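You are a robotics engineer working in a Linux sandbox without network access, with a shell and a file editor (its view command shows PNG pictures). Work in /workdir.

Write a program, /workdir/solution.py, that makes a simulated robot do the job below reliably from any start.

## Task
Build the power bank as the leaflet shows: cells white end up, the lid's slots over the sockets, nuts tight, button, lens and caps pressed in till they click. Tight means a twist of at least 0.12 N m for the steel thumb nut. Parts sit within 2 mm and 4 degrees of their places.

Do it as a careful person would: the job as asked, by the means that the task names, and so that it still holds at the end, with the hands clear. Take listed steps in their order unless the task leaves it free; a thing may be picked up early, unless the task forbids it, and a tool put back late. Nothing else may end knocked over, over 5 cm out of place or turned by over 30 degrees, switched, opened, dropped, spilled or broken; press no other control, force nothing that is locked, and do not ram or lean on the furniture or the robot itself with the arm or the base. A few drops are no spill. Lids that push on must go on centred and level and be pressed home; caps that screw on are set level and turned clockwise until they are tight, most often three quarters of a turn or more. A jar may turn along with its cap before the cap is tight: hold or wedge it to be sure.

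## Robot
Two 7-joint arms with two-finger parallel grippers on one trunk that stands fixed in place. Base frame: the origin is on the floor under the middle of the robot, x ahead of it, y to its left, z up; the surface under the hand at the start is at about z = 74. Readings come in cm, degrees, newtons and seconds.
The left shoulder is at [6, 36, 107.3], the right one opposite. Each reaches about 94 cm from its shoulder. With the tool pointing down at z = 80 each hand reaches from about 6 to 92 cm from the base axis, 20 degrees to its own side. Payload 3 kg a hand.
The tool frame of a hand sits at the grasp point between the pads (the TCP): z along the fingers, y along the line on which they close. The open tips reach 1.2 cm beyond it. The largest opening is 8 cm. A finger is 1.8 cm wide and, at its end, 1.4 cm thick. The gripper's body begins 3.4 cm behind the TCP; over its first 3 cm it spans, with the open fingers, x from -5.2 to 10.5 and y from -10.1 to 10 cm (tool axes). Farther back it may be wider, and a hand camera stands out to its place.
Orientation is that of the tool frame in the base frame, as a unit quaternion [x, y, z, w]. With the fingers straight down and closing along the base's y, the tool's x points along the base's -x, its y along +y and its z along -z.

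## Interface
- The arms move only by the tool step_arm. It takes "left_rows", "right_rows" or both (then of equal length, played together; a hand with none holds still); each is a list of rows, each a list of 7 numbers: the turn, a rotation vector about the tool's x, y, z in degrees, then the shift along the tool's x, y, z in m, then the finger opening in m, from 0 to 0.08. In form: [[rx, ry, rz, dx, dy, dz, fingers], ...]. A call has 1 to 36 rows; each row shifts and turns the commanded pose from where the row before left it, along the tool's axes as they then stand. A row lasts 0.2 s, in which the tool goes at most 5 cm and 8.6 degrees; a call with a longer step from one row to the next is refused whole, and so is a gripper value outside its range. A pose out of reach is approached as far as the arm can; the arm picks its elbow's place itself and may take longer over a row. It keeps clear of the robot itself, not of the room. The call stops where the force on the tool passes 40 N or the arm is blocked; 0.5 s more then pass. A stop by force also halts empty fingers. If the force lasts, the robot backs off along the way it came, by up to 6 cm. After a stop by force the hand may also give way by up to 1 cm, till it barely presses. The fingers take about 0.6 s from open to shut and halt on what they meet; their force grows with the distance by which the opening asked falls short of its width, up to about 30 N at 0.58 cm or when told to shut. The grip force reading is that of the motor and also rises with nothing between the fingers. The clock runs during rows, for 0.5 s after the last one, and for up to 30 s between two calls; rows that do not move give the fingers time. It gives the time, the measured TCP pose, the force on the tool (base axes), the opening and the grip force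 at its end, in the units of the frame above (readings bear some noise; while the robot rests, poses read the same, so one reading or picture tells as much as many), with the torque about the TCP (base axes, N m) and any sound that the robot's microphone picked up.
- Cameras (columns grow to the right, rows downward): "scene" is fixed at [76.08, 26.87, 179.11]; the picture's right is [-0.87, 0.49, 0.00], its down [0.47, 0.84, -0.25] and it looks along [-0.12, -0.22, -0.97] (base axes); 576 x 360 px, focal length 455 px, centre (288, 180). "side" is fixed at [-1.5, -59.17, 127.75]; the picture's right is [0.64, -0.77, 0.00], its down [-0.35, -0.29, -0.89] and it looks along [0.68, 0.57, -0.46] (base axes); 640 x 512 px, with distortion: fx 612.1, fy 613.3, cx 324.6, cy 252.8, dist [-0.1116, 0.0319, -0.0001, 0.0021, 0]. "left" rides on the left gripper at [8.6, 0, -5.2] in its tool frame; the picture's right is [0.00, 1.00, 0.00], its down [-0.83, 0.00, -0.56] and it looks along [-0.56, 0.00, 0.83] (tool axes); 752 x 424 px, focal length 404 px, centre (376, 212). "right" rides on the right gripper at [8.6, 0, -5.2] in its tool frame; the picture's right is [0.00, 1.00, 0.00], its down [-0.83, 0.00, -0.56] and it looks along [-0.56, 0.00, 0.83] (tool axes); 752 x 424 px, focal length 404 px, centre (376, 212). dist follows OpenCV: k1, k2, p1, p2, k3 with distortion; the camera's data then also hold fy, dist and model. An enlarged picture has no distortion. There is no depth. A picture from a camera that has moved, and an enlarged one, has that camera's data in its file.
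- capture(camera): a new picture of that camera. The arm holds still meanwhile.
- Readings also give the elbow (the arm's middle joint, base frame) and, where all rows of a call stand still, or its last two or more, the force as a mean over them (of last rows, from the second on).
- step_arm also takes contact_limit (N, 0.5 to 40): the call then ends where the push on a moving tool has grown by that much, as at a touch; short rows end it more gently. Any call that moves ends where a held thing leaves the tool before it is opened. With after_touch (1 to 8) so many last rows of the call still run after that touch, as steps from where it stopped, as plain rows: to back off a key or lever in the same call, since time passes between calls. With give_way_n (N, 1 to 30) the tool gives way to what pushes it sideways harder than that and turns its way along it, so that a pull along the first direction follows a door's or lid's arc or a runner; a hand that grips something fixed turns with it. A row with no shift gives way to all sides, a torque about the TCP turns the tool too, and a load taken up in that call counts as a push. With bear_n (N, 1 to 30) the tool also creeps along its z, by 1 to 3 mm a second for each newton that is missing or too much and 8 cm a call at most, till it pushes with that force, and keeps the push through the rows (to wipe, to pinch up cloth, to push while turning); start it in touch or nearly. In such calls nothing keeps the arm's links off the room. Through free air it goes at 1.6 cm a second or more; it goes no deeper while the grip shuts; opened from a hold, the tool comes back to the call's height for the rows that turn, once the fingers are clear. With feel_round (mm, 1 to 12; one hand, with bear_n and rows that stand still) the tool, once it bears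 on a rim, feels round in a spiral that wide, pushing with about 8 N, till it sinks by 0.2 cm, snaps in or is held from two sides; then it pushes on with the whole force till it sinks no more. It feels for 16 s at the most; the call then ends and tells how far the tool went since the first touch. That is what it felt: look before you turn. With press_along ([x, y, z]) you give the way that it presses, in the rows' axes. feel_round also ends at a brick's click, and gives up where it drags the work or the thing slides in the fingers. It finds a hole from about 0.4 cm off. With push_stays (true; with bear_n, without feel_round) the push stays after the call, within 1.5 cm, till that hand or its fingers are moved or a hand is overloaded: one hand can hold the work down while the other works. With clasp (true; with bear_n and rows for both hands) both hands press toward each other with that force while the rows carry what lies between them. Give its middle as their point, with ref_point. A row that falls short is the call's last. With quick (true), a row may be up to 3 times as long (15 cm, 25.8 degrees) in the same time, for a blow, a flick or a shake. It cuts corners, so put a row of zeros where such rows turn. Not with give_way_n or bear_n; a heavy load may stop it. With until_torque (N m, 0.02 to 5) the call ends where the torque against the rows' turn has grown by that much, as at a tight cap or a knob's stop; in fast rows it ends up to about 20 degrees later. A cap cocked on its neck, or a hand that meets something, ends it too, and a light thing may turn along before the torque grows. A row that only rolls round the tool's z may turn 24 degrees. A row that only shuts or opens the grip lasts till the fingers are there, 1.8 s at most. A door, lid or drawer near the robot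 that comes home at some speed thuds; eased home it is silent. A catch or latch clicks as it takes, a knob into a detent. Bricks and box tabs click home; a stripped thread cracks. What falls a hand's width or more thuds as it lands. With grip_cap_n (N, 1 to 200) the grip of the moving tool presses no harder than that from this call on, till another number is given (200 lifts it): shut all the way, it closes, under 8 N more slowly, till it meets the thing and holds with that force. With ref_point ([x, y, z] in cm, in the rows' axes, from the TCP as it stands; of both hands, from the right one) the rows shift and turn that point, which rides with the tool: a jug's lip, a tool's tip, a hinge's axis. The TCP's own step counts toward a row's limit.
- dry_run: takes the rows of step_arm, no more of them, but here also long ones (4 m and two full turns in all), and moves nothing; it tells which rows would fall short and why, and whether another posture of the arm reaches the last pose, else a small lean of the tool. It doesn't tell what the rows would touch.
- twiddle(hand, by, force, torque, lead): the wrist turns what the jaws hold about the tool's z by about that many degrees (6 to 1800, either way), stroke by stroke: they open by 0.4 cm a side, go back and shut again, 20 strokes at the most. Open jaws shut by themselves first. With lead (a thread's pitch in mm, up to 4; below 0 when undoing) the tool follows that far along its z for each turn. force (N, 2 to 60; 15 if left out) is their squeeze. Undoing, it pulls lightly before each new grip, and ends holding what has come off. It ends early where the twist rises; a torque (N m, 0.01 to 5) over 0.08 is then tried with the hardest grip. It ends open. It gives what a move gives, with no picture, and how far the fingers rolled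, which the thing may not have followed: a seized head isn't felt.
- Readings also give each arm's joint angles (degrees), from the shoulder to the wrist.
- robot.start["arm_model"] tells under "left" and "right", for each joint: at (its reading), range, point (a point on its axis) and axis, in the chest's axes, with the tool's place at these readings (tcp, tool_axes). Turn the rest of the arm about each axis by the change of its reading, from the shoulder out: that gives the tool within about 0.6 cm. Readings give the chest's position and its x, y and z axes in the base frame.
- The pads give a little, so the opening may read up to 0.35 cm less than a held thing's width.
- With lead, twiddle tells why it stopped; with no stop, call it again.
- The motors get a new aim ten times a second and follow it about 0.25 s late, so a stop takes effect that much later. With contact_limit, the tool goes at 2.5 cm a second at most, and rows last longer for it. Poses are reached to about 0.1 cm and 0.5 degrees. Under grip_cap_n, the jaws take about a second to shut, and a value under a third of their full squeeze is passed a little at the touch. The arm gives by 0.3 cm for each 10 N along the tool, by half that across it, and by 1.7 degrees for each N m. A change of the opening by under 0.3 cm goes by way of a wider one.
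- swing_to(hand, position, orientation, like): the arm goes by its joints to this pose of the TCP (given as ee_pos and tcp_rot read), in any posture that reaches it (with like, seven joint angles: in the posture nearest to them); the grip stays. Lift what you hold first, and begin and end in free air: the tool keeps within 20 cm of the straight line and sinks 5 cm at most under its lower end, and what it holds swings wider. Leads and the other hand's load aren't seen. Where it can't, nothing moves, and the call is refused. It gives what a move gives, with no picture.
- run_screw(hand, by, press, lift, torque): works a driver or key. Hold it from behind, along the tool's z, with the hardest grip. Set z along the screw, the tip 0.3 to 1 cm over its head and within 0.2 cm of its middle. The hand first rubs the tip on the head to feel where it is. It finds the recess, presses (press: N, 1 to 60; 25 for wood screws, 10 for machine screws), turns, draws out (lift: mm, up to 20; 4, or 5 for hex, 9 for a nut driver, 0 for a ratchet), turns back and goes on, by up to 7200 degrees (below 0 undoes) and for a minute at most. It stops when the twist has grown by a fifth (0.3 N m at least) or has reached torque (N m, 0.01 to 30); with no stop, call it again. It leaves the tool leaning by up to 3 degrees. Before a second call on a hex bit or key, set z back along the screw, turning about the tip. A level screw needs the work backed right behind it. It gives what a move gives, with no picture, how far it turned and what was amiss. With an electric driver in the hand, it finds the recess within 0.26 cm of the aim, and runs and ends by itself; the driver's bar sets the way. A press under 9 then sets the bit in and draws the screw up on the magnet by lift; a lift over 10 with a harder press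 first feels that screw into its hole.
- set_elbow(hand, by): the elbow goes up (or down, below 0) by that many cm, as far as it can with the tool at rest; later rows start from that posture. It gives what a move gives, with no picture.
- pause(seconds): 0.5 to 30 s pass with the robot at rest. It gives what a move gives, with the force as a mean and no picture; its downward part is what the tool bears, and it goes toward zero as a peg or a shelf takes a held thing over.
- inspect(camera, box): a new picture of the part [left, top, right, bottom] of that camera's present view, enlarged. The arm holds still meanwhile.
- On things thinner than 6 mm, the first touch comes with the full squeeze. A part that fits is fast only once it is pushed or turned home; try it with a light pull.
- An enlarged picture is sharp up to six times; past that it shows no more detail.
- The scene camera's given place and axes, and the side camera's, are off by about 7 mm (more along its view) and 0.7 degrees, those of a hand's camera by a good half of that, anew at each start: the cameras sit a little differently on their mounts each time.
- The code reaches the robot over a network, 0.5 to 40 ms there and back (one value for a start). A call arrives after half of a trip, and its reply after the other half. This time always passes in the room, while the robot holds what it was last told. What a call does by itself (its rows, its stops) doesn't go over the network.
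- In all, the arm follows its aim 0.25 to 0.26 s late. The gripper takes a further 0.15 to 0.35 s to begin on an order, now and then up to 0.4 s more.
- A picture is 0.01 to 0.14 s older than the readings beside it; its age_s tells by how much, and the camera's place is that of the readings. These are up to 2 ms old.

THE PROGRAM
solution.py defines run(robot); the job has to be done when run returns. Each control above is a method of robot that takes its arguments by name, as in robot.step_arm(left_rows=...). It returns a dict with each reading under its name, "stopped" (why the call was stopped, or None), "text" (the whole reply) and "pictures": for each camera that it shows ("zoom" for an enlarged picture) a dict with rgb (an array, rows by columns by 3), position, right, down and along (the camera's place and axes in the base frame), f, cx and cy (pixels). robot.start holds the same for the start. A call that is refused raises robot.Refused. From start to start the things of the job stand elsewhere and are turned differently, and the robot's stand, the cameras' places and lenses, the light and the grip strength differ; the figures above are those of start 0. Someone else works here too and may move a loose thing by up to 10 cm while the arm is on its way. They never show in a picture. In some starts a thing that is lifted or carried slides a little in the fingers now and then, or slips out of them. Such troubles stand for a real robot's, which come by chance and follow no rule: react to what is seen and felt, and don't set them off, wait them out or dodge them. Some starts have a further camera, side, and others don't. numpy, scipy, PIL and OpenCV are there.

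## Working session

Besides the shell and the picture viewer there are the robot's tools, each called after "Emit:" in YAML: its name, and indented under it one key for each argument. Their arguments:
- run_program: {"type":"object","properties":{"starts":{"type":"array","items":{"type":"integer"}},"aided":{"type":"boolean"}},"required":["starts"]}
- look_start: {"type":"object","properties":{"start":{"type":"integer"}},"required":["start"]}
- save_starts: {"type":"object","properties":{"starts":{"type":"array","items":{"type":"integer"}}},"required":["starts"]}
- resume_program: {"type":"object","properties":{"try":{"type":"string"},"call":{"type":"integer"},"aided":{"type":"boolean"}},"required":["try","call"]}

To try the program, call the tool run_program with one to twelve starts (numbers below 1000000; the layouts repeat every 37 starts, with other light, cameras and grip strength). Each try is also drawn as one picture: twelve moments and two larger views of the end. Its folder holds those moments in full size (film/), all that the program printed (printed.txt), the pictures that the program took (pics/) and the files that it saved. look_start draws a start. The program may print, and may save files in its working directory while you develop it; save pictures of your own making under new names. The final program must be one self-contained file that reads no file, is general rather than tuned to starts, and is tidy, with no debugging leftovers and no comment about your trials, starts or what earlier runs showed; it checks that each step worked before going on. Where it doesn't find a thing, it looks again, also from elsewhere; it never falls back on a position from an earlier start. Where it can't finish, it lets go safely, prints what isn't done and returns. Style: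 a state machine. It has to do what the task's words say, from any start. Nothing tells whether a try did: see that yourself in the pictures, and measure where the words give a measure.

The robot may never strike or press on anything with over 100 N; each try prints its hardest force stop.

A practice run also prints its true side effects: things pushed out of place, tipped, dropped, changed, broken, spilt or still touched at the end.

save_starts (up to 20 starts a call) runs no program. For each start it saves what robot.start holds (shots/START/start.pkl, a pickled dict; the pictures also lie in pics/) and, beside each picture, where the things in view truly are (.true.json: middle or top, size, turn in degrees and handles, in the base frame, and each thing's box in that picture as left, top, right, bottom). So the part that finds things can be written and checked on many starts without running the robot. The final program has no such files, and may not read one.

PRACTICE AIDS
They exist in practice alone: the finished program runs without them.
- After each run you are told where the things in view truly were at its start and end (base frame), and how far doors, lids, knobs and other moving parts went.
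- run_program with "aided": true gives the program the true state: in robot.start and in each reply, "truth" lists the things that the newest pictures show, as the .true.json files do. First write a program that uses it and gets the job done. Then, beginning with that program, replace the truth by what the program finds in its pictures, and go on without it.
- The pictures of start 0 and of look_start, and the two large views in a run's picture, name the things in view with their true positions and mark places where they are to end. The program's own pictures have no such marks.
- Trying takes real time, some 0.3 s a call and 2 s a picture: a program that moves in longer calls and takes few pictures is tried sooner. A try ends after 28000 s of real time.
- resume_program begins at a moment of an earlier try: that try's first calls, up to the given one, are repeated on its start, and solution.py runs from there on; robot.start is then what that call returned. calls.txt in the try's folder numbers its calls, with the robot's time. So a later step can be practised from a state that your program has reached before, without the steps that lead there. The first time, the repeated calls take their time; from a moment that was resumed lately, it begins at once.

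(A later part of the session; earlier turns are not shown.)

```bash
cd /workdir; cat src/j_looking.py; cat src/f_kinds.py
```

```text
# ----------------------------------------------------------------------------------------------
# Moving about over the table, and looking at it
# ----------------------------------------------------------------------------------------------

SURVEY_STOPS = [(47, 19, -29), (65, 17, -29), (83, 17, -28)]     # x, and y for the left and the right camera
SURVEY_SHIFTS = [(0, 0), (-4, 7), (5, -9), (-4, -6), (3, 12)]
CALIBRATION_VIEWS = [(175, 80, 27, 5), (90, 56, 27, 0), (0, 56, 28, 11), (0, 35, 32, 0), (-45, 56, 27, 0)]
SWING_SAG = 5.0
SLIDES = [(0, 0, 0), *((0, dz, 0) for dz in (0.4, -0.4, 0.8, 1.2)), (0.4, 0, 0), (-0.4, 0, 0),
          *((0, dz, sign * pitch) for pitch in (8, 17, 28, 42) for dz in (0, 0.5) for sign in (1, -1))]


class Setback(Exception):
    """Something didn't go as planned."""


class Rethink(Setback):
    """No harm is done, but the plan doesn't hold: an arm can't reach a pose, or a part lies the other way round."""


class Workplace:
    def __init__(self, robot):
        self.rig = Rig(robot)
        self.bench = None
        self.held = None
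        self.headroom = 0.0         # grows when a hand meets something on its way
        self.looks = Counter()      # how often each sort of look was taken, so that the next is from elsewhere

    def crossing_height(self, hand, goal):
        """The height at which a hand, and what it holds, can cross over to the goal."""
        relief = table_relief(self.bench.things() if self.bench else [])
        own, floor = finger_points(0.0, MAX_OPENING)[::5], CLEAR_HEIGHT
        if self.held and self.held.hand is hand:
            own, floor = np.vstack([own, apply(inverse(self.held.hold.grip), self.held.kind.shape.skin)]), LOW_HEIGHT
        start, end = (placed(pose, (*pose[:2, 3], floor)) for pose in (hand.aim, goal))
        return self.headroom + floor + max(relief.shortfall(np.vstack([body_points(hand, pose), apply(pose, own)]), floor)
                                           for pose in [start, *hand.line(start, end, pace=3, degrees=15)])

    def travel(self, hand, goal, *beyond, opening=None):
        """Takes a hand up, across and down to the goal, if it reaches that and the poses beyond."""
        pace = 3 if self.held and self.held.hand is hand else 4.8
        height, stopped = self.crossing_height(hand, goal), None
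        start, end = (at_least(pose, height + SWING_SAG) for pose in (hand.aim, goal))
        if (via := hand.past_tangle([start, *hand.line(start, end)])) is not None:
            stopped = (start[2, 3] > hand.aim[2, 3] and hand.move(start, pace=pace, rest=0)) or hand.swing(via)
        way = [at_least(hand.aim, height), at_least(goal, height), goal]
        if not stopped and not hand.can_go(*way, *beyond):
            last = [goal, *beyond][-1]
            trouble = Rethink if hand.reaches(last) else Setback
            hand.barred.append(last)
            raise trouble(f"the {hand.name} hand doesn't get to {last[:3, 3].round()}")
        if stopped := stopped or hand.move(*way, rest=2, pace=pace, opening=opening):
            self.headroom = min(self.headroom + 3 * ("force" in stopped), 9)
            raise Setback(f"the {hand.name} hand was stopped on its way: {stopped}")

    def park(self, hand):
        home = pointing((42, 48 * hand.side, 108))
        if distance(hand.aim[:3, 3], home[:3, 3]) > 1:
            self.travel(hand, home)

    def photograph_table(self):
        """Pictures of the whole table from above, as (hand, wide view, its four quarters enlarged)."""
        dx, dy = SURVEY_SHIFTS[self.looks["survey"] % len(SURVEY_SHIFTS)]
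        self.looks["survey"] += 1
        pictures = []
        for x, *ys in SURVEY_STOPS:
            ways = {}
            for hand, y in zip(self.rig.hands, ys):
                hand.opening = MAX_OPENING
                goal = hand.seeing((x + dx, y + dy, TABLE), 46, tipped(0, 34.3), 180)
                ways[hand] = hand.way(at_least(hand.aim, 110), goal) + [goal] * 2
            self.rig.play(ways)
            for hand in self.rig.hands:
                size = hand.picture_size
                corners = [size * (a, b) for a in (0, 0.44) for b in (0, 0.44)]
                pictures.append((hand, hand.picture(), [hand.picture(np.r_[c, c + 0.56 * size]) for c in corners]))
        return pictures

    def calibrate_camera(self, hand, base):
        """Finds a camera's true mount from views of the base. Returns the base's pose, or None if they don't agree."""
        def viewpoint(azimuth, elevation, away, aside):
            yaw = -hand.side * azimuth
            direction = tipped(yaw if elevation < 56 else yaw + 180, abs(56 - elevation))
            return hand.seeing(apply(base, (0, 0, 3)) + aside * hand.side * EY, away, direction, yaw)

        self.park(self.rig.other(hand))
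        views, swerve = [], 20 * (self.looks[hand] % 3)
        self.looks[hand] += 1
        for azimuth, *rest in CALIBRATION_VIEWS:
            for more in (0, 15, -15, 30, -30):
                if hand.reaches(pose := viewpoint(azimuth - swerve * np.sign(azimuth) + more, *rest)):
                    with suppress(Rethink):
                        self.travel(hand, pose, opening=4)
                        views.append(hand.zoom(apply(base, BASE.skin), 1.0))
                        break
        if len(views) < 4:
            return None
        fingers = [(hand.picture(np.tile(hand.picture_size, 2) * (0.266, 0.533, 0.734, 1)), finger_edges(hand.width))]
        base, mount = rough_mount(views, BASE, base, hand.mount)
        base, mount = fit_mount(views, fingers, BASE, base, STANDING, mount, 0.2)
        if support(views, BASE, base) < 0.5:
            return None
        hand.mount = mount
        return base

    def viewpoints(self, part, things):
        """A free hand and two poses from which its camera sees a part well among these things, from different sides."""
        relief, options = table_relief(things), []
        offset = 11 * self.looks["close"] % 30
        self.looks["close"] += 1
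        for hand, lean, yaw in itertools.product(self.rig.hands, (0, 15, 30), range(offset, 360, 30)):
            pose = at_least(hand.seeing(part.middle, 24 + 0.2 * lean, tipped(hand.heading(part.middle), lean), yaw), CLEAR_HEIGHT + 1.5)
            if hand.reaches(pose) and relief.intrusion(body_points(hand, pose), 2) < -2:
                eye = (pose @ hand.mount)[:3, 3]
                cost = (part.hidden(eye, things) + 0.004 * abs(angle_between(eye - part.middle, EZ) - 36)
                        + 0.004 * abs(hand.stretch(pose) - 52) + 0.0005 * abs(hand.roll(pose))
                        + 0.001 * distance(pose[:3, 3], hand.aim[:3, 3]))
                options.append((cost, hand, pose, eye - part.middle))
        if not options:
            return None, []
        _, hand, first, sight = min(options, key=lambda option: option[0])
        second = min((option for option in options if option[1] is hand),
                     key=lambda option: option[0] + 0.02 * abs(angle_between(option[3], sight) - 47))[2]
        return hand, [first, second]

    def close_views(self, part, alias=None):
        """Two enlarged pictures of a part. `alias` stands for the same thing among the bench's loose parts."""
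        hand, poses = self.viewpoints(part, self.bench.things(but=alias or part))
        views = []
        for pose in poses:
            self.park(self.rig.other(hand))
            self.travel(hand, pose, opening=MAX_OPENING)
            views.append(hand.zoom(part.skin, 1.2 + part.leeway))
            views[-1].balance(self.bench.things())
        return views

    def still_held(self):
        """Whether the held part is in the fingers, as far as they can tell."""
        return not self.rig.drops and self.held.hand.width > 0.5 * self.held.hold.width - 0.15

    def fits_in_hand(self, *helpers):
        """Fits the held part where it is thought to be, then as it may have slid. Yields (support, pose)."""
        hand, part = self.held.hand, self.held.part
        if not self.still_held():
            raise Setback(f"the {part.kind.name} has left the {hand.name} hand")
        views = [camera.zoom(part.skin, 0.9) for camera in (hand, *helpers)]
        screens, pads = [(finger_solids(hand.width), hand.pose)], hand.pose @ shift(0, 0, 0.6)
        guesses = [(pads @ shift(dx, 0, dz) @ turn(EY, pitch), [0.15, 0.04, 0.2, 2, 5, 2], 0.25) for dx, dz, pitch in SLIDES]
        for moved, spread, reach in [(pads, [0.03, 0.03, 0.03, 0.7, 0.7, 0.7], 0.06), *guesses]:
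            pose = fit_pose(views, part.kind.shape, moved @ inverse(pads) @ part.pose, spread, reach, screens, about=moved)
            yield support(views, part.kind.shape, pose, screens, 0.04), pose

    def has_slid(self):
        """Whether the hand's own camera shows the held part elsewhere than it is thought to be."""
        fits = self.fits_in_hand()
        as_thought, _ = next(fits)
        return as_thought < 0.4 or (as_thought < 0.78 and any(score > as_thought + 0.2 for score, _ in fits))

    def measure_hold(self, helper):
        """Measures with both hands' cameras how the held part sits in the fingers. Returns whether it could."""
        held, best = self.held, (0.45, None)
        for fit in itertools.islice(self.fits_in_hand(helper), 1, None):
            best = max(best, fit, key=lambda pair: pair[0])
            if best[0] > 0.85:
                break
        if best[1] is not None:
            grip = inverse(best[1]) @ held.hand.pose
            coaxial = np.linalg.norm(grip[:2, 3]) < 0.2 and angle_between(grip[:3, 2], -EZ) < 5
            held.hold = replace(held.hold, grip=grip, seats=held.hold.seats and (coaxial or held.kind is not NUT))
        return best[1] is not None
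# ----------------------------------------------------------------------------------------------
# The kinds of part: how each looks, how it can lie and how it can be held
# ----------------------------------------------------------------------------------------------

UPRIGHT, INVERTED, ON_SIDE, KEELED, ON_END = np.eye(4), turn(EX, 180), turn(EX, 90), turn(EX, 56), turn(EY, 90)
SLIGHT_TILTS = (0, 7, -7, 15, -15)
TILTS = (*SLIGHT_TILTS, 28, -28, 40, -40)
STEEP_TILTS = (56, -56, 72, -72, 90, -90)


@dataclass(eq=False)
class Hold:
    grip: np.ndarray        # the tool's pose in the part's frame
    width: float
    cost: float
    seats: bool = False     # whether the part may be put in its place from this hold
    lay: np.ndarray = None  # given for a rough hold: the way in which the part lay

    @property
    def rough(self):
        """Whether the part may have turned in the fingers, so that it can only be set down again."""
        return self.lay is not None


def holds(tips, width, tilt=0, spin=0, cost=0.0, seats=False):
    """The fingertips' middle at a point, closing along y (before the spin), tilted from straight down.

    There are two such holds, with the camera on either side.
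    """
    grip = turn(EZ, spin) @ shift(*tips) @ turn(EY, -tilt) @ DOWN @ shift(0, 0, -FINGER_TIP)
    return [Hold(grip @ turn(EZ, roll), width, cost, seats) for roll in (0, 180)]


def from_above(lowest, width, tilts=(0,), along=0.0, cost=0.0, seats=(0,), spin=0):
    """Holds in which the fingers reach down to a height. Tilted pads are set so that their lower corner grips."""
    found = []
    for tilt in tilts:
        angle = abs(tilt)
        corner = FINGER_HALF_WIDTH * math.cos(math.radians(angle))
        forward = min(0.015 * angle, corner) if angle <= 45 else corner + 0.45 * (angle - 45) / 45
        found += holds((along + math.copysign(forward, tilt), 0, lowest + FINGER_HALF_WIDTH * math.sin(math.radians(angle))),
                       width, tilt, spin, cost + min(angle, 45) / 25 + abs(along) / 4, tilt in seats)
    return found


def from_below(highest, width, tilts=(0,), along=0.0, cost=0.0, spin=0):
    return [Hold(INVERTED @ hold.grip, width, hold.cost)
            for hold in from_above(-highest, width, tilts, along, cost, spin=spin)]


def by_the_neck(length, width, cost=0.0, spin=0):
    """Holds on the narrow lower end of a nut or a plug."""
    return [hold for tilts, along in ((TILTS + STEEP_TILTS, 0), ((0,), 0.35), ((0,), -0.35))
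            for hold in from_below(length - 0.1, width, tilts, along, cost + abs(along) / 2, spin)]


def by_the_head(lowest, width, seats=TILTS, cost=0.0, spin=0):
    return [hold for tilts, along in ((TILTS + STEEP_TILTS, 0), ((0,), 0.35), ((0,), -0.35))
            for hold in from_above(lowest, width, tilts, along, cost + abs(along), seats, spin)]


def charger_holds():
    """Pinches on the charging board's edges, and spans across its face."""
    def turned(rotation, found):
        return [replace(hold, grip=shift(0, 0, 3) @ rotation @ hold.grip, seats=False) for hold in found]

    slants = (0, 15, -15, 28, -28)
    found = [hold for along in (0, 1.2, -1.2) for hold in from_above(5.28, 0.15, slants, along, abs(along), slants)]
    for angle, along in itertools.product((90, 180), (0, 1.7, -1.7)):
        found += turned(turn(EY, angle), from_above(2.15, 0.15, (0, 28, -28, 50, -50), along, 0.5))
    for (angle, width), along in itertools.product(((0, 6.0), (90, 5.78)), (0, 1.9, -1.9)):
        found += turned(turn(EY, angle) @ ON_SIDE, from_above(-0.38, width, (0, 15, -15), along, 0.5 + angle / 90))
    return found


@dataclass(eq=False)
class Kind:
    name: str
    shape: Shape
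    count: int
    colour: tuple           # Lab
    colour_spread: tuple
    symmetry: int           # the least turn about its z after which it is the same
    rests: list             # the ways in which it can lie
    parks: list             # those in which it stays when it is put down
    holds: list
    reversible: bool = False    # whether it is the same upside down

    @property
    def middle(self):
        return self.shape.ball[0]

    @cached_property
    def size(self):
        return float(np.ptp(self.shape.skin, axis=0).max())

    @cached_property
    def breadth(self):
        return float(np.ptp(self.shape.skin, axis=0)[:2].min() if self.size > 2 else self.size)

    @property
    def small(self):
        return self.size < 2

    @cached_property
    def turns(self):
        turns = [turn(EZ, angle) for angle in range(0, 360, self.symmetry)]
        return turns + [self.end_for_end @ t for t in turns if self.reversible]

    @cached_property
    def end_for_end(self):
        return shift(0, 0, 2 * self.middle[2]) @ INVERTED

    @cached_property
    def mistakes(self):
        """The turns that change it, though they leave its outline much the same."""
        skin, found = self.shape.skin, [UPRIGHT]
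        pivot = shift(*self.middle[:2], skin[:, 2].mean())
        for rotation in [] if self.small else Rotation.create_group("O").as_matrix():
            turned = pivot @ frame((0, 0, 0), rotation[:, 2], rotation[:, 0]) @ inverse(pivot)
            alike = np.abs(np.ptp(apply(turned, skin), axis=0) - np.ptp(skin, axis=0)).max() < 0.3
            if alike and all(turn_between(known @ t, turned) > 1 for known in found for t in self.turns):
                found.append(turned)
        return found[1:]

    @cached_property
    def attitudes(self):
        """Turns spread over all the ways in which its outline can be turned, finest for the heading of a slender part."""
        extent = np.ptp(self.shape.skin, axis=0)
        step, spin_step, first = (7.5, 30, ON_END if extent.argmax() == 0 else UPRIGHT) if self.size > 3 * np.median(extent) \
            else (15, 15, UPRIGHT) if self.small else (11.25, 12, UPRIGHT)
        return [turn(EZ, heading) @ turn(EY, pitch) @ turn(EZ, spin) @ first for pitch in np.arange(0, 181 if self.small else 91, step)
                for heading in np.linspace(0, 360, max(1, round(360 / step * math.sin(math.radians(pitch)))), endpoint=False)
                for spin in range(0, min(self.symmetry, 180), spin_step)]

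    def yaws(self, rest, step):
        """The headings in which it looks different when it lies that way."""
        period = self.symmetry if abs(rest[2, 2]) > 0.999 else 360
        return np.linspace(0, period, max(1, round(period / step)) if period > ROUND else 1, endpoint=False)

    def resting(self, rest, x, y, level, yaw=0.0):
        """The pose in which it lies that way on a level, with its middle over x and y."""
        pose = rest @ shift(*-self.middle)
        return flat(x, y, level - apply(pose, self.shape.skin)[:, 2].min(), yaw) @ pose

    def likeness(self, colours):
        return np.exp(-0.5 * (((colours - np.float32(self.colour)) / np.float32(self.colour_spread)) ** 2).sum(-1))


ROUND = 15
BOTH_WAYS, ALL_WAYS = [UPRIGHT, INVERTED], [UPRIGHT, INVERTED, ON_SIDE, KEELED]
CELL = Kind("cell", cell_shape(), 8, (50, -30, 18), (25, 10, 10), ROUND, [UPRIGHT, ON_SIDE], [UPRIGHT],
            from_above(4.8, 1.82, (*TILTS, 50, -50), seats=SLIGHT_TILTS) + from_above(5.35, 1.82, cost=0.8)
            + from_below(1.7, 1.82, TILTS, cost=0.5)
            + [hold for z in (1.0, 2.2, 3.2, 4.6, 5.5) for slant in (0, 15, -15, 30, -30, -43)
               for hold in holds((0.78 - FINGER_HALF_WIDTH * math.sin(math.radians(abs(slant))), 0, z), 1.82, 90 + slant,
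                                 cost=1.0 + abs(z - 3) / 5)])
CHARGER = Kind("charging board", charger_shape(), 1, (31, 10, -29), (18, 7, 10), 180, [UPRIGHT, ON_SIDE], [], charger_holds())
BAR = Kind("contact bar", bar_shape(), 2, (41, 42, 23), (18, 10, 9), 180, BOTH_WAYS, BOTH_WAYS,
           [hold for along in (0, 1.2, -1.2, 2.3, -2.3, 3.2, -3.2) for tilts in [(0, 14, -14, 28, -28)]
            for hold in from_above(0.15, 2.2, tilts, along) + from_below(0.72, 2.2, tilts, along)
            + from_above(0.35, 2.2, along=along, cost=0.3)])
SOCKET_BOARD = Kind("socket board", socket_board_shape(), 1, (36, -24, 11), (12, 7, 7), 360, BOTH_WAYS, [],
                    from_above(-0.6, 5.0) + from_above(0.3, 3.0, (0, 15, -15), cost=1.5, spin=90)
                    + [hold for along in (2.3, -2.3) for hold in from_below(0.6, 5.0, (0, 15, -15), along)])
SLEEVE = Kind("sleeve", sleeve_shape(), 1, (30, 0, -19), (18, 6, 8), 180, [UPRIGHT, ON_SIDE, ON_END], [UPRIGHT],
              from_above(5.6, 5.97, TILTS, seats=SLIGHT_TILTS)
              + [hold for wall, spin in ((2.9, 0), (4.7, 90)) for tilt in TILTS
                 for hold in holds((0, wall, 6.2), 0.2, tilt, spin, 1.5 + abs(tilt) / 25)], reversible=True)
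LID = Kind("lid", lid_shape(), 1, (58, 0, -4), (12, 4, 4), 360, BOTH_WAYS, BOTH_WAYS,
           from_above(-0.4, 6.0) + [hold for along in (0, 2.2, -2.2) for hold in
                                    from_above(0.12, 6.0, (0, 15, -15), along, 0.6) + from_below(0.58, 6.0, along=along)])
NUT = Kind("nut", nut_shape(), 2, (72, 0, 0), (30, 5, 5), ROUND, ALL_WAYS, BOTH_WAYS,
           from_above(0.2, 1.8, TILTS) + from_above(0.55, 1.8, cost=0.3) + by_the_head(0.55, 1.8, (), 0.5)
           + by_the_neck(0.416, 1.2))
BUTTON = Kind("button", plug_shape(0.346, 0.647, 1.35, 0.6), 1, (45, 33, 42), (20, 10, 12), ROUND, ALL_WAYS, [INVERTED],
              by_the_head(0.69, 1.3) + by_the_neck(0.59, 0.69))
LENS = Kind("lens", plug_shape(0.498, 0.8, 1.5, 0.57), 1, (75, -1, 7), (22, 5, 5), ROUND, ALL_WAYS, BOTH_WAYS,
            by_the_head(0.69, 1.6) + by_the_neck(0.59, 1.0))
CAP = Kind("cap", cap_shape(), 2, (16, 0, 0), (12, 7, 7), 180, [*ALL_WAYS, ON_END], BOTH_WAYS,
           by_the_head(0.72, 0.97) + by_the_head(0.72, 1.58, cost=0.6, spin=90)
           + by_the_neck(0.637, 0.46) + by_the_neck(0.637, 1.22, 0.3, 90))
KINDS = [CELL, CHARGER, BAR, SOCKET_BOARD, SLEEVE, LID, NUT, BUTTON, LENS, CAP]
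PLUGS = [BUTTON, LENS, CAP]


@dataclass(eq=False)
class Part:
    kind: Kind
    pose: np.ndarray
    score: float = 0.0          # the share of its edges that were seen
    evidence: float = 0.0       # how many more of them than chance would give
    sure: bool = False          # whether it is known well enough to be gripped
    leeway: float = 0.0         # how much farther than usual it may be from that pose
    doomed: bool = None         # whether the finished bank would leave no room to grip it, once that is worked out

    @property
    def body(self):
        return self.kind.shape, self.pose

    @property
    def middle(self):
        return apply(self.pose, self.kind.middle)

    @property
    def skin(self):
        return apply(self.pose, self.kind.shape.skin)

    @property
    def foot(self):
        return np.r_[self.middle[:2], self.skin[:, 2].min()]

    def hidden(self, eye, things):
        """The share of it that these things hide from an eye."""
        points = self.skin[::1 + len(self.kind.shape.skin) // 40]
        return 1 - in_sight(points + 0.25 * EZ, eye, things, 0.2).mean()
```

```bash
cd /workdir; cat src/g_finding.py; cat src/h_room.py
```

```text
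# ----------------------------------------------------------------------------------------------
# Finding things in pictures
# ----------------------------------------------------------------------------------------------

BASE, TRAY, RACK, LEAFLET = base_shape(), tray_shape(), rack_shape(), leaflet_shape()
LEAST_MERIT = 0.2
STANDING = [1, 1, 0.02, 0.05, 0.05, 5]       # the spread of a pose that is free only on its level


def showing(views, shape, pose, screens=(), most=6):
    """The views that show most of a shape."""
    points = apply(pose, shape.points[::3])
    shares = [view.shows(points, screens=screens).mean() for view in views]
    return [views[k] for k in np.argsort(shares)[::-1][:most] if shares[k] > max(0.05, 0.3 * max(shares))]


def find_furniture(wide_views, views, shape, yaws, screens=(), last_seen=None):
    """The pose of a large thing that stands on the table, or None."""
    def fitted(guess):
        near = showing(views, shape, guess)
        pose = fit_pose(near, shape, guess, STANDING, 0.6, screens) if near else guess
        return (support(near, shape, pose, screens, 0.1) if near else 0.0), pose

    found = [(0.35, None)] + ([] if last_seen is None else [fitted(last_seen)])
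    if found[-1][0] < 0.55:
        found += map(fitted, sweep(wide_views, shape, [flat(68, -5, TABLE, yaw) for yaw in yaws], (35, 52), 0.5, 5))
    return max(found, key=lambda pair: pair[0])[1]


def top_of(things, points):
    """The height of the highest of the things over each point, or the table's."""
    tops = np.full(len(points), TABLE)
    for shape, pose in things:
        for normals, offsets in shape.solids:
            normals = normals @ pose[:3, :3].T
            room = offsets + normals @ pose[:3, 3] - points[:, :2] @ normals[:, :2].T
            heights = room / np.where(np.abs(normals[:, 2]) < 1e-6, 1e-6, normals[:, 2])
            up = normals[:, 2] > -1e-6
            top = heights[:, up].min(1)
            tops = np.where(top >= heights[:, ~up].max(1), np.maximum(tops, top), tops)
    return tops


def colour_match(views, part, screens=()):
    """How far the pictures have the part's colour at its place, and not all round it."""
    kind, points = part.kind, part.skin[::1 + len(part.kind.shape.skin) // 150]
    inside, around = [np.zeros(1)], [np.zeros(1)]
    for view in views:
        if (shown := view.shows(points, screens=screens)).any():
            middle, pixels = view.project(part.middle), view.project(points)
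            inside.append(kind.likeness(view.colours(middle + 0.8 * (pixels[shown] - middle))[0]))
            rim = cv2.convexHull(np.float32(pixels))[:, 0] - middle
            rim *= 1 + 0.7 * view.scale(part.middle) / np.linalg.norm(rim, axis=1, keepdims=True)
            around.append(kind.likeness(view.colours(middle + rim)[0]))
    spill = np.concatenate(around).mean() * (kind.likeness(TABLE_LAB) < 0.1)
    inside = np.sort(np.concatenate(inside))
    return max(float(inside[len(inside) // 2:].mean() - 1.5 * spill), 0.0)


def fit_part(views, kind, guess, reach_cm, screens, lean=0.0):
    """Fits a part that is free on its level, and may lean by about so many degrees."""
    pose = fit_pose(views, kind.shape, guess, [0.5, 0.5, 0.02 + 0.04 * lean, 0.1 + lean, 0.1 + lean, 10], reach_cm,
                    screens, about=shift(*apply(guess, kind.middle)))
    hits = edge_hits(views, kind.shape, pose, screens, 0.04)
    unscreened = sum(len(view.visible_edges(kind.shape, pose)[0]) for view in views)
    return Part(kind, pose, hits.sum() / max(len(hits), 0.65 * unscreened, 20), float((hits - 0.45).sum()))


def right_way_round(views, part, screens):
    """The part, turned over or round if its details show that it lies otherwise than its outline suggests."""
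    def evidence(pose):
        pose = fit_pose(views, part.kind.shape, pose, [0.05, 0.05, 0.05, 0.5, 0.5, 0.5], 0.1, screens)
        return (edge_hits(views, part.kind.shape, pose, screens, 0.05) - 0.45).sum(), pose

    best = (evidence(part.pose)[0] + 4, part.pose)
    part.pose = max([best, *(evidence(part.pose @ mistake) for mistake in part.kind.mistakes)], key=lambda pair: pair[0])[1]
    return part


def fit_resting(views, kind, point, radius, levels, screens, step, lean=0):
    """The way in which a part of this kind rests on one of the levels near a point, as far as the views bear it out."""
    turn_step = float(np.clip(math.degrees(4 * step / kind.size), 7.5, 20))
    guesses = (sweep(views, kind.shape, [kind.resting(rest, *point[:2], level, yaw) for level in levels
                                         for yaw in kind.yaws(rest, turn_step)], radius, step, 2) for rest in kind.rests)
    return max((fit_part(views, kind, guess, (1.3 + 0.15 * lean) * step, screens, lean) for guess in itertools.chain(*guesses)),
               key=lambda part: part.evidence)


def fit_anyhow(views, kind, point, radius, screens):
    """The same for a part that may be at any height and turned any way."""
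    step, centre = 0.11 if kind.small else 0.27, shift(*kind.middle)
    paints = [cv2.morphologyEx(np.float32(kind.likeness(view.colours())), cv2.MORPH_CLOSE,
                               np.ones((1 + 2 * round(step * view.scale(point)),) * 2)) for view in views]
    poses = [shift(*point) @ attitude @ inverse(centre) for attitude in kind.attitudes]
    jolts = [centre @ twist(sign * six) @ inverse(centre) for six in np.diag([1.5 * step] * 3 + [14] * 3) for sign in (1, -1)]
    best, guesses = Part(kind, poses[0], evidence=-math.inf), rummage(views, paints, kind.shape, poses, radius, step, 20)
    for _ in range(5):
        fit = max((fit_part(views, kind, guess, 1.5 * step, screens, 10) for guess in guesses), key=lambda part: part.evidence)
        if fit.evidence < best.evidence + 2:
            break
        best, guesses = fit, [fit.pose @ change for change in kind.mistakes + jolts]
    return best


def seeds(view, taken, kind, ground, relief):
    """Points where a picture has something unexplained of this kind's colour, as (worth, point)."""
    scale = view.f / (view.eye[2] - TABLE)
    likeness = kind.likeness(view.colours()) * ~taken[::2, ::2]
    if kind.small:
        edges = cv2.magnitude(*cv2.split(view.edge_field(1))[:2]) * ~taken
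        for shape, pose in ground:
            for pixel in np.round(view.project(apply(pose, shape.edges(apply(inverse(pose), view.eye))[0]))).astype(int).tolist():
                cv2.circle(edges, pixel, round(max(0.62 * shape.spacing, 0.15) * scale), 0, -1)
        likeness = likeness * cv2.GaussianBlur(cv2.pyrDown(edges), (0, 0), 0.12 * scale)
    likeness = cv2.GaussianBlur(np.float32(likeness), (0, 0), min(0.3 * kind.size, 0.6) * scale / 2)
    rows, columns = np.nonzero((likeness == cv2.dilate(likeness, np.ones((7, 7)))) & (likeness > 0.02))
    for pixel, worth in zip(2.0 * np.c_[columns, rows], likeness[rows, columns]):
        ray = view.on_level(pixel, TABLE + kind.middle[2] + np.arange(-0.01, 10, 0.1)[:, None])
        point = ray[relief.intrusion(ray[:, None], 0) + kind.middle[2] > 0][-1]
        if within_reach(point):
            yield worth, point


def within_reach(point):
    return math.hypot(point[0] - 6, abs(point[1]) - 36) < 92 and abs(point[1]) < 68 and point[0] > 34


def crowded(part, others, margin):
    """Whether a part's middle lies in one of the others, or within the margin of it."""
    return any(other.kind.shape.holds_any(apply(inverse(other.pose), part.middle[None]), margin) for other in others)


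def lookalikes(kind):
    return (NUT, LENS) if kind in (NUT, LENS) else (kind,)


class Bench:
    """What stands and lies on the table."""

    def __init__(self, base):
        self.base = base
        self.furniture = {}         # the pose of each large thing's shape
        self.built = []
        self.loose = []
        self.doubtful = []          # likenesses of parts that were passed over for better ones
        self.strangers = []         # what the hands have met since the last survey, as (shape, pose)

    def ground(self):
        """What parts may lie on."""
        return [(shape, pose) for shape, pose in self.furniture.items() if shape is not LEAFLET]

    def fixed(self):
        return [(BASE, self.base), *self.furniture.items(), *(part.body for part in self.built)]

    def things(self, but=None):
        return self.fixed() + self.strangers + [part.body for part in self.loose if part is not but]

    def missing(self, kind):
        return kind.count - sum(part.kind is kind for part in self.built + self.loose)

    def in_doubt(self, kind):
        return kind.count - sum(part.kind is kind for part in self.built + self.loose if part.sure or part in self.built)

    def levels(self, foot, radius):
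        """The heights of what a part with its foot near this point is likeliest to lie on."""
        around = foot + radius * np.array([[0, 0, 0], *(turn(EZ, angle)[:3, 0] for angle in range(0, 360, 30))])
        tops = np.unique(top_of([thing for thing in self.fixed() if thing[0] is not LEAFLET], around).round(2))
        return sorted(tops, key=lambda top: abs(top - foot[2]))[:2]

    def homes(self):
        """The places that tray and rack hold ready, as (kind, pose)."""
        tray, rack = self.furniture.get(TRAY), self.furniture.get(RACK)
        homes = [] if rack is None else [(CELL, rack @ shift(x, y, 0.4)) for x, y in RACK_HOLES]
        if tray is not None:
            homes += [(CHARGER, tray @ shift(-7.5, 8.5, 0.4) @ turn(EX, lean)) for lean in (-3.3, 3.3)]
            homes += [(SOCKET_BOARD, tray @ shift(-7.5, 0, 2.16)), (LID, tray @ shift(6.5, 7, 2.16))]
        return homes

    def adopt(self, candidates):
        """Takes the best candidates that are still wanted and not in the place of another thing."""
        for part in sorted(candidates, key=lambda part: (not part.sure, -part.score)):
            if part.score <= LEAST_MERIT or part.middle[2] < top_of(self.ground(), part.middle[None])[0] or crowded(part, self.built, 0):
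                continue
            if self.missing(part.kind) > 0 and not crowded(part, self.loose, 0 if part.sure else 0.5):
                part.sure |= part.kind in (CELL, SLEEVE) and part.pose[2, 2] > 0.995 and part.score > 0.45
                self.loose.append(part)
            else:
                part.sure = False
                self.doubtful.append(part)

    def suspect(self):
        """The thing to have a close look at next, if there is one."""
        known, unsure = ([part for part in self.loose if part.sure == sure] for sure in (True, False))
        spare = [part for part in self.doubtful if any(map(self.missing, lookalikes(part.kind))) and not crowded(part, known, 0.5)]
        return max(unsure or spare, key=lambda part: part.score, default=None)

    def replace(self, suspect, part):
        """Takes note of what a close look has shown in a suspect's place: a part, or None."""
        def others(parts):
            return [other for other in parts if other.kind not in lookalikes(suspect.kind)
                    or distance(other.middle, suspect.middle) > 0.8]

        parts, self.loose, self.doubtful = others(self.loose), [], others(self.doubtful)
        self.adopt(parts + ([part] if part else []))
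        self.doubtful = [other for other in self.doubtful if other is not part]

    def rated(self, views, part):
        part.score *= math.sqrt(colour_match(views, part, self.things()))
        return part

    def confirmed(self, views, part):
        """The part as these views show it near the pose it is thought to have."""
        near = showing(views, part.kind.shape, part.pose, self.fixed(), 4)
        if not near:
            return Part(part.kind, part.pose)
        seen = fit_part(near, part.kind, part.pose, 0.25, self.fixed())
        seen = seen if part.kind is CHARGER else self.rated(near, seen)
        if part.sure and distance(seen.middle, part.middle) < 0.15:
            seen.pose, seen.sure = part.pose, True
        seen.sure |= part.kind in (SOCKET_BOARD, LID) and seen.score > 0.45
        return seen

    def take_stock(self, wide_views, views):
        """Finds all that is on the table in the pictures of a survey."""
        furniture, known = self.furniture, [part for part in self.loose if part.sure]
        self.furniture, self.loose, self.doubtful, self.strangers = {}, [], [], []
        for shape, yaws in ((LEAFLET, np.arange(-125, -54, 2.5)), (TRAY, np.arange(-135, -44, 2.5)),
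                            (RACK, np.arange(-180, 0, 6))):
            if (pose := find_furniture(wide_views, views, shape, yaws, self.fixed(), furniture.get(shape))) is not None:
                self.furniture[shape] = pose
        for view in wide_views + views:
            view.balance(self.fixed())
        for expected in (known, [Part(kind, pose) for kind, pose in self.homes()]):
            seen = [self.confirmed(views, part) for part in expected if self.missing(part.kind)]
            self.adopt(part for part in seen if part.score > 1.75 * LEAST_MERIT)
        for group in ([SLEEVE, SOCKET_BOARD, CHARGER, LID], [CELL, BAR], [NUT, BUTTON, LENS, CAP]):
            self.adopt(self.candidates(views, wide_views if SLEEVE in group else views, list(filter(self.in_doubt, group))))

    def candidates(self, views, seed_views, kinds):
        """Fits parts of these kinds wherever the seed views have their colour. The best spots also count as doubtful."""
        ground = [thing for thing in self.fixed() if thing[0] is not LEAFLET]
        relief, peaks = table_relief(ground), {kind: [] for kind in kinds}
        others = [thing for thing in self.things() if all(thing[0] is not shape or thing[1] is not pose for shape, pose in ground)]
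        for view in seed_views if kinds else []:
            taken = view.cover(others, 0.15) | ~view.open
            for kind in kinds:
                alike = [part.body for part in self.built if kind.likeness(np.float32(part.kind.colour)) > 0.05]
                peaks[kind] += seeds(view, taken | view.cover(alike + [(BASE, self.base)] * (kind is CAP), 0.15), kind, ground, relief)
        for kind in kinds:
            tried, radius = [], 0.45 * kind.size + 0.2
            for worth, point in sorted(peaks[kind], key=lambda peak: -peak[0]):
                if len(tried) < self.in_doubt(kind) + 5 and all(distance(point[:2], other) > min(0.6 * kind.size, 3) for other in tried):
                    tried.append(point[:2])
                    foot = point - kind.middle[2] * EZ
                    upright, levels = kind.resting(UPRIGHT, *foot), self.levels(foot, radius)
                    self.doubtful += [Part(kind, upright, 0.1 * worth, leeway=0.5 + 0.15 * kind.size)] * (len(tried) <= 3)
                    if near := showing(views, kind.shape, upright, self.fixed(), 4):
                        yield self.rated(near, fit_resting(near, kind, point, radius, levels, self.things(),
                                                           0.1 if kind.small else 0.25, 4 * (len(levels) > 1 and kind is BAR)))

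    def identify(self, views, suspect):
        """The part that close views show best in about a suspect's place."""
        def best_of(parts):
            return max(parts, key=lambda part: part.score)

        size, screens, kinds = suspect.kind.size, self.things(but=suspect), lookalikes(suspect.kind)
        levels = self.levels(suspect.foot, 0.45 * size + 0.2)
        best = best_of(fit_resting(views, kind, suspect.middle, 0.7 + 0.1 * size + suspect.leeway, levels, screens,
                                   0.05 if kind.small else 0.15) for kind in kinds)
        for fits in ([lambda: fit_part(views, suspect.kind, suspect.pose, 0.25, screens, 6)],
                     [partial(fit_anyhow, views, kind, suspect.middle, 1.9 + 0.15 * size, screens) for kind in kinds]):
            if best.score < 0.85:
                askew = best_of(fit() for fit in fits)
                best = askew if askew.evidence > best.evidence and askew.score > best.score + 0.08 else best
        return right_way_round(views, best, screens)


# ----------------------------------------------------------------------------------------------
# Room for the hands. Nothing on the table overhangs, so a map of heights tells where a hand fits,
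# and a hand that fits can come and go straight from above.
# ----------------------------------------------------------------------------------------------

CLEAR_HEIGHT, LOW_HEIGHT = TABLE + 12.5, TABLE + 8.5    # above all that stands on the table, and above every loose part


class Relief:
    def __init__(self, things, centre, radius, pitch):
        self.pitch, self.count = pitch, round(2 * radius / pitch)
        self.corner = np.asarray(centre[:2], float) - radius
        heights = np.zeros((self.count, self.count), np.float32)
        for shape, pose in things:
            if distance(apply(pose, shape.ball[0])[:2], centre[:2]) < 1.5 * radius + shape.ball[1]:
                for solid, corners in zip(shape.solids, shape.corners):
                    self.add(heights, solid, apply(pose, corners), pose)
        self.widened = {0: heights}

    def add(self, heights, solid, corners, pose):
        outline = cv2.convexHull(np.round((corners[:, :2] - self.corner) / self.pitch * 16).astype(np.int32))
        low = np.clip(outline.min((0, 1)) // 16 - 1, 0, self.count)
        high = np.clip(outline.max((0, 1)) // 16 + 2, 0, self.count)
        if (high > low).all():
            mask = cv2.fillConvexPoly(np.zeros((high - low)[::-1], np.uint8), outline - np.int32(16 * low), 1, shift=4)
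            rows, columns = np.nonzero(mask) + low[::-1, None]
            normals = solid[0] @ pose[:3, :3].T
            up = normals[:, 2] > 0.05
            places = np.c_[columns, rows] * self.pitch + self.corner
            tops = ((solid[1] + normals @ pose[:3, 3])[up] - places @ normals[up, :2].T) / normals[up, 2]
            heights[rows, columns] = np.maximum(heights[rows, columns], np.minimum(tops.min(1), corners[:, 2].max()) - TABLE)

    def intrusion(self, points, margin):
        """How far the points would have to rise to be clear of all that is within the margin of them."""
        cells = round(margin / self.pitch)
        if cells not in self.widened:
            self.widened[cells] = cv2.dilate(self.widened[0],
                                             cv2.getStructuringElement(cv2.MORPH_ELLIPSE, (2 * cells + 1,) * 2))
        index = np.clip((points[..., :2] - self.corner) / self.pitch + 0.5, 0, self.count - 1).astype(int)
        return (self.widened[cells][index[..., 1], index[..., 0]] + TABLE - points[..., 2]).max(-1)

    def shortfall(self, points, floor):
        """How far the points would have to rise to be well clear of it all, and above the floor."""
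        return max(2 + self.intrusion(points, 2), floor - points[:, 2].min())


def table_relief(things):
    return Relief(things, (60, 0), 85, 0.25)


def gripper_shape():
    """The gripper's body, the box on its back, the camera on its bracket, and the wrist with its lead and handle."""
    shape = Shape().block(0, 0, -7.3, -3.4, 4.2, 20.4).block(0, 0, -10.3, -7.3, 6.2, 20.4).block(-3.7, 0, -9, -4.4, 3.2, 3.8)
    shape.block(9.1, 0, -8.5, -4.7, 3.4, 4.6).block(5.2, 0, -10, -7.2, 4.4, 2)
    return shape.barrel(0, 0, -25, -10.3, 4.8).block(0, -7.6, -12.8, -7, 1.4, 6.2).block(0, 6, -14.8, -10.6, 7.2, 6.4)


GRIPPER = gripper_shape()
GRIPPER_POINTS = np.vstack([GRIPPER.skin[np.unique(np.round(GRIPPER.skin / 0.9), axis=0, return_index=True)[1]],
                            GRIPPER.skin[GRIPPER.skin[:, 2] > -4.8]])
WRIST_BALL = 7.0 * np.array([unit(p) for p in itertools.product((-1, 0, 1), (-1, 0, 1), (-1, -0.4, 0)) if any(p)])


@cache
def finger_points(width, opening):
    """Points on the room that the fingers, which widen from their tips, sweep between two openings (tool's frame)."""
    square = [(a, b) for a in np.linspace(-1, 1, 7) for b in np.linspace(0, 1, 8)]
    rim = [(a, b) for a, b in square if abs(a) == 1 or b in (0, 1)]
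    points = np.array([(a * (FINGER_HALF_WIDTH + 0.045 * up),
                        width / 2 + b * ((opening - width) / 2 + min(FINGER_THICKNESS + 0.31 * up, 2.65)), FINGER_TIP - up)
                       for up in np.arange(0, 4.7, 0.33) for a, b in (rim if up else square)])
    return np.vstack([points, points * [1, -1, 1]])


@cache
def finger_room(width, opening):
    left, right = np.split(finger_points(width, opening), 2)
    return Shape().hull(left).hull(right)


def grippers_clash(link, a, b):
    """Whether two grippers would touch. `link` is b's pose in a's frame; a and b are their (width, opening)."""
    for pose, own, other in ((link, a, b), (inverse(link), b, a)):
        fingers = np.vstack([apply(pose @ shift(0, 0, -back), finger_points(*other)) for back in (0, 1.5)])
        body = apply(pose, GRIPPER_POINTS)
        if (finger_room(*own).holds_any(fingers, 0.05) or GRIPPER.holds_any(np.vstack([fingers, body]), 0.8)
                or finger_room(*own).holds_any(body, 0.8)):
            return True
    return False


def body_points(hand, pose):
    """Points on a hand's gripper and wrist at this pose."""
    return np.vstack([apply(pose, GRIPPER_POINTS), hand.wrist(pose) + WRIST_BALL])
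```

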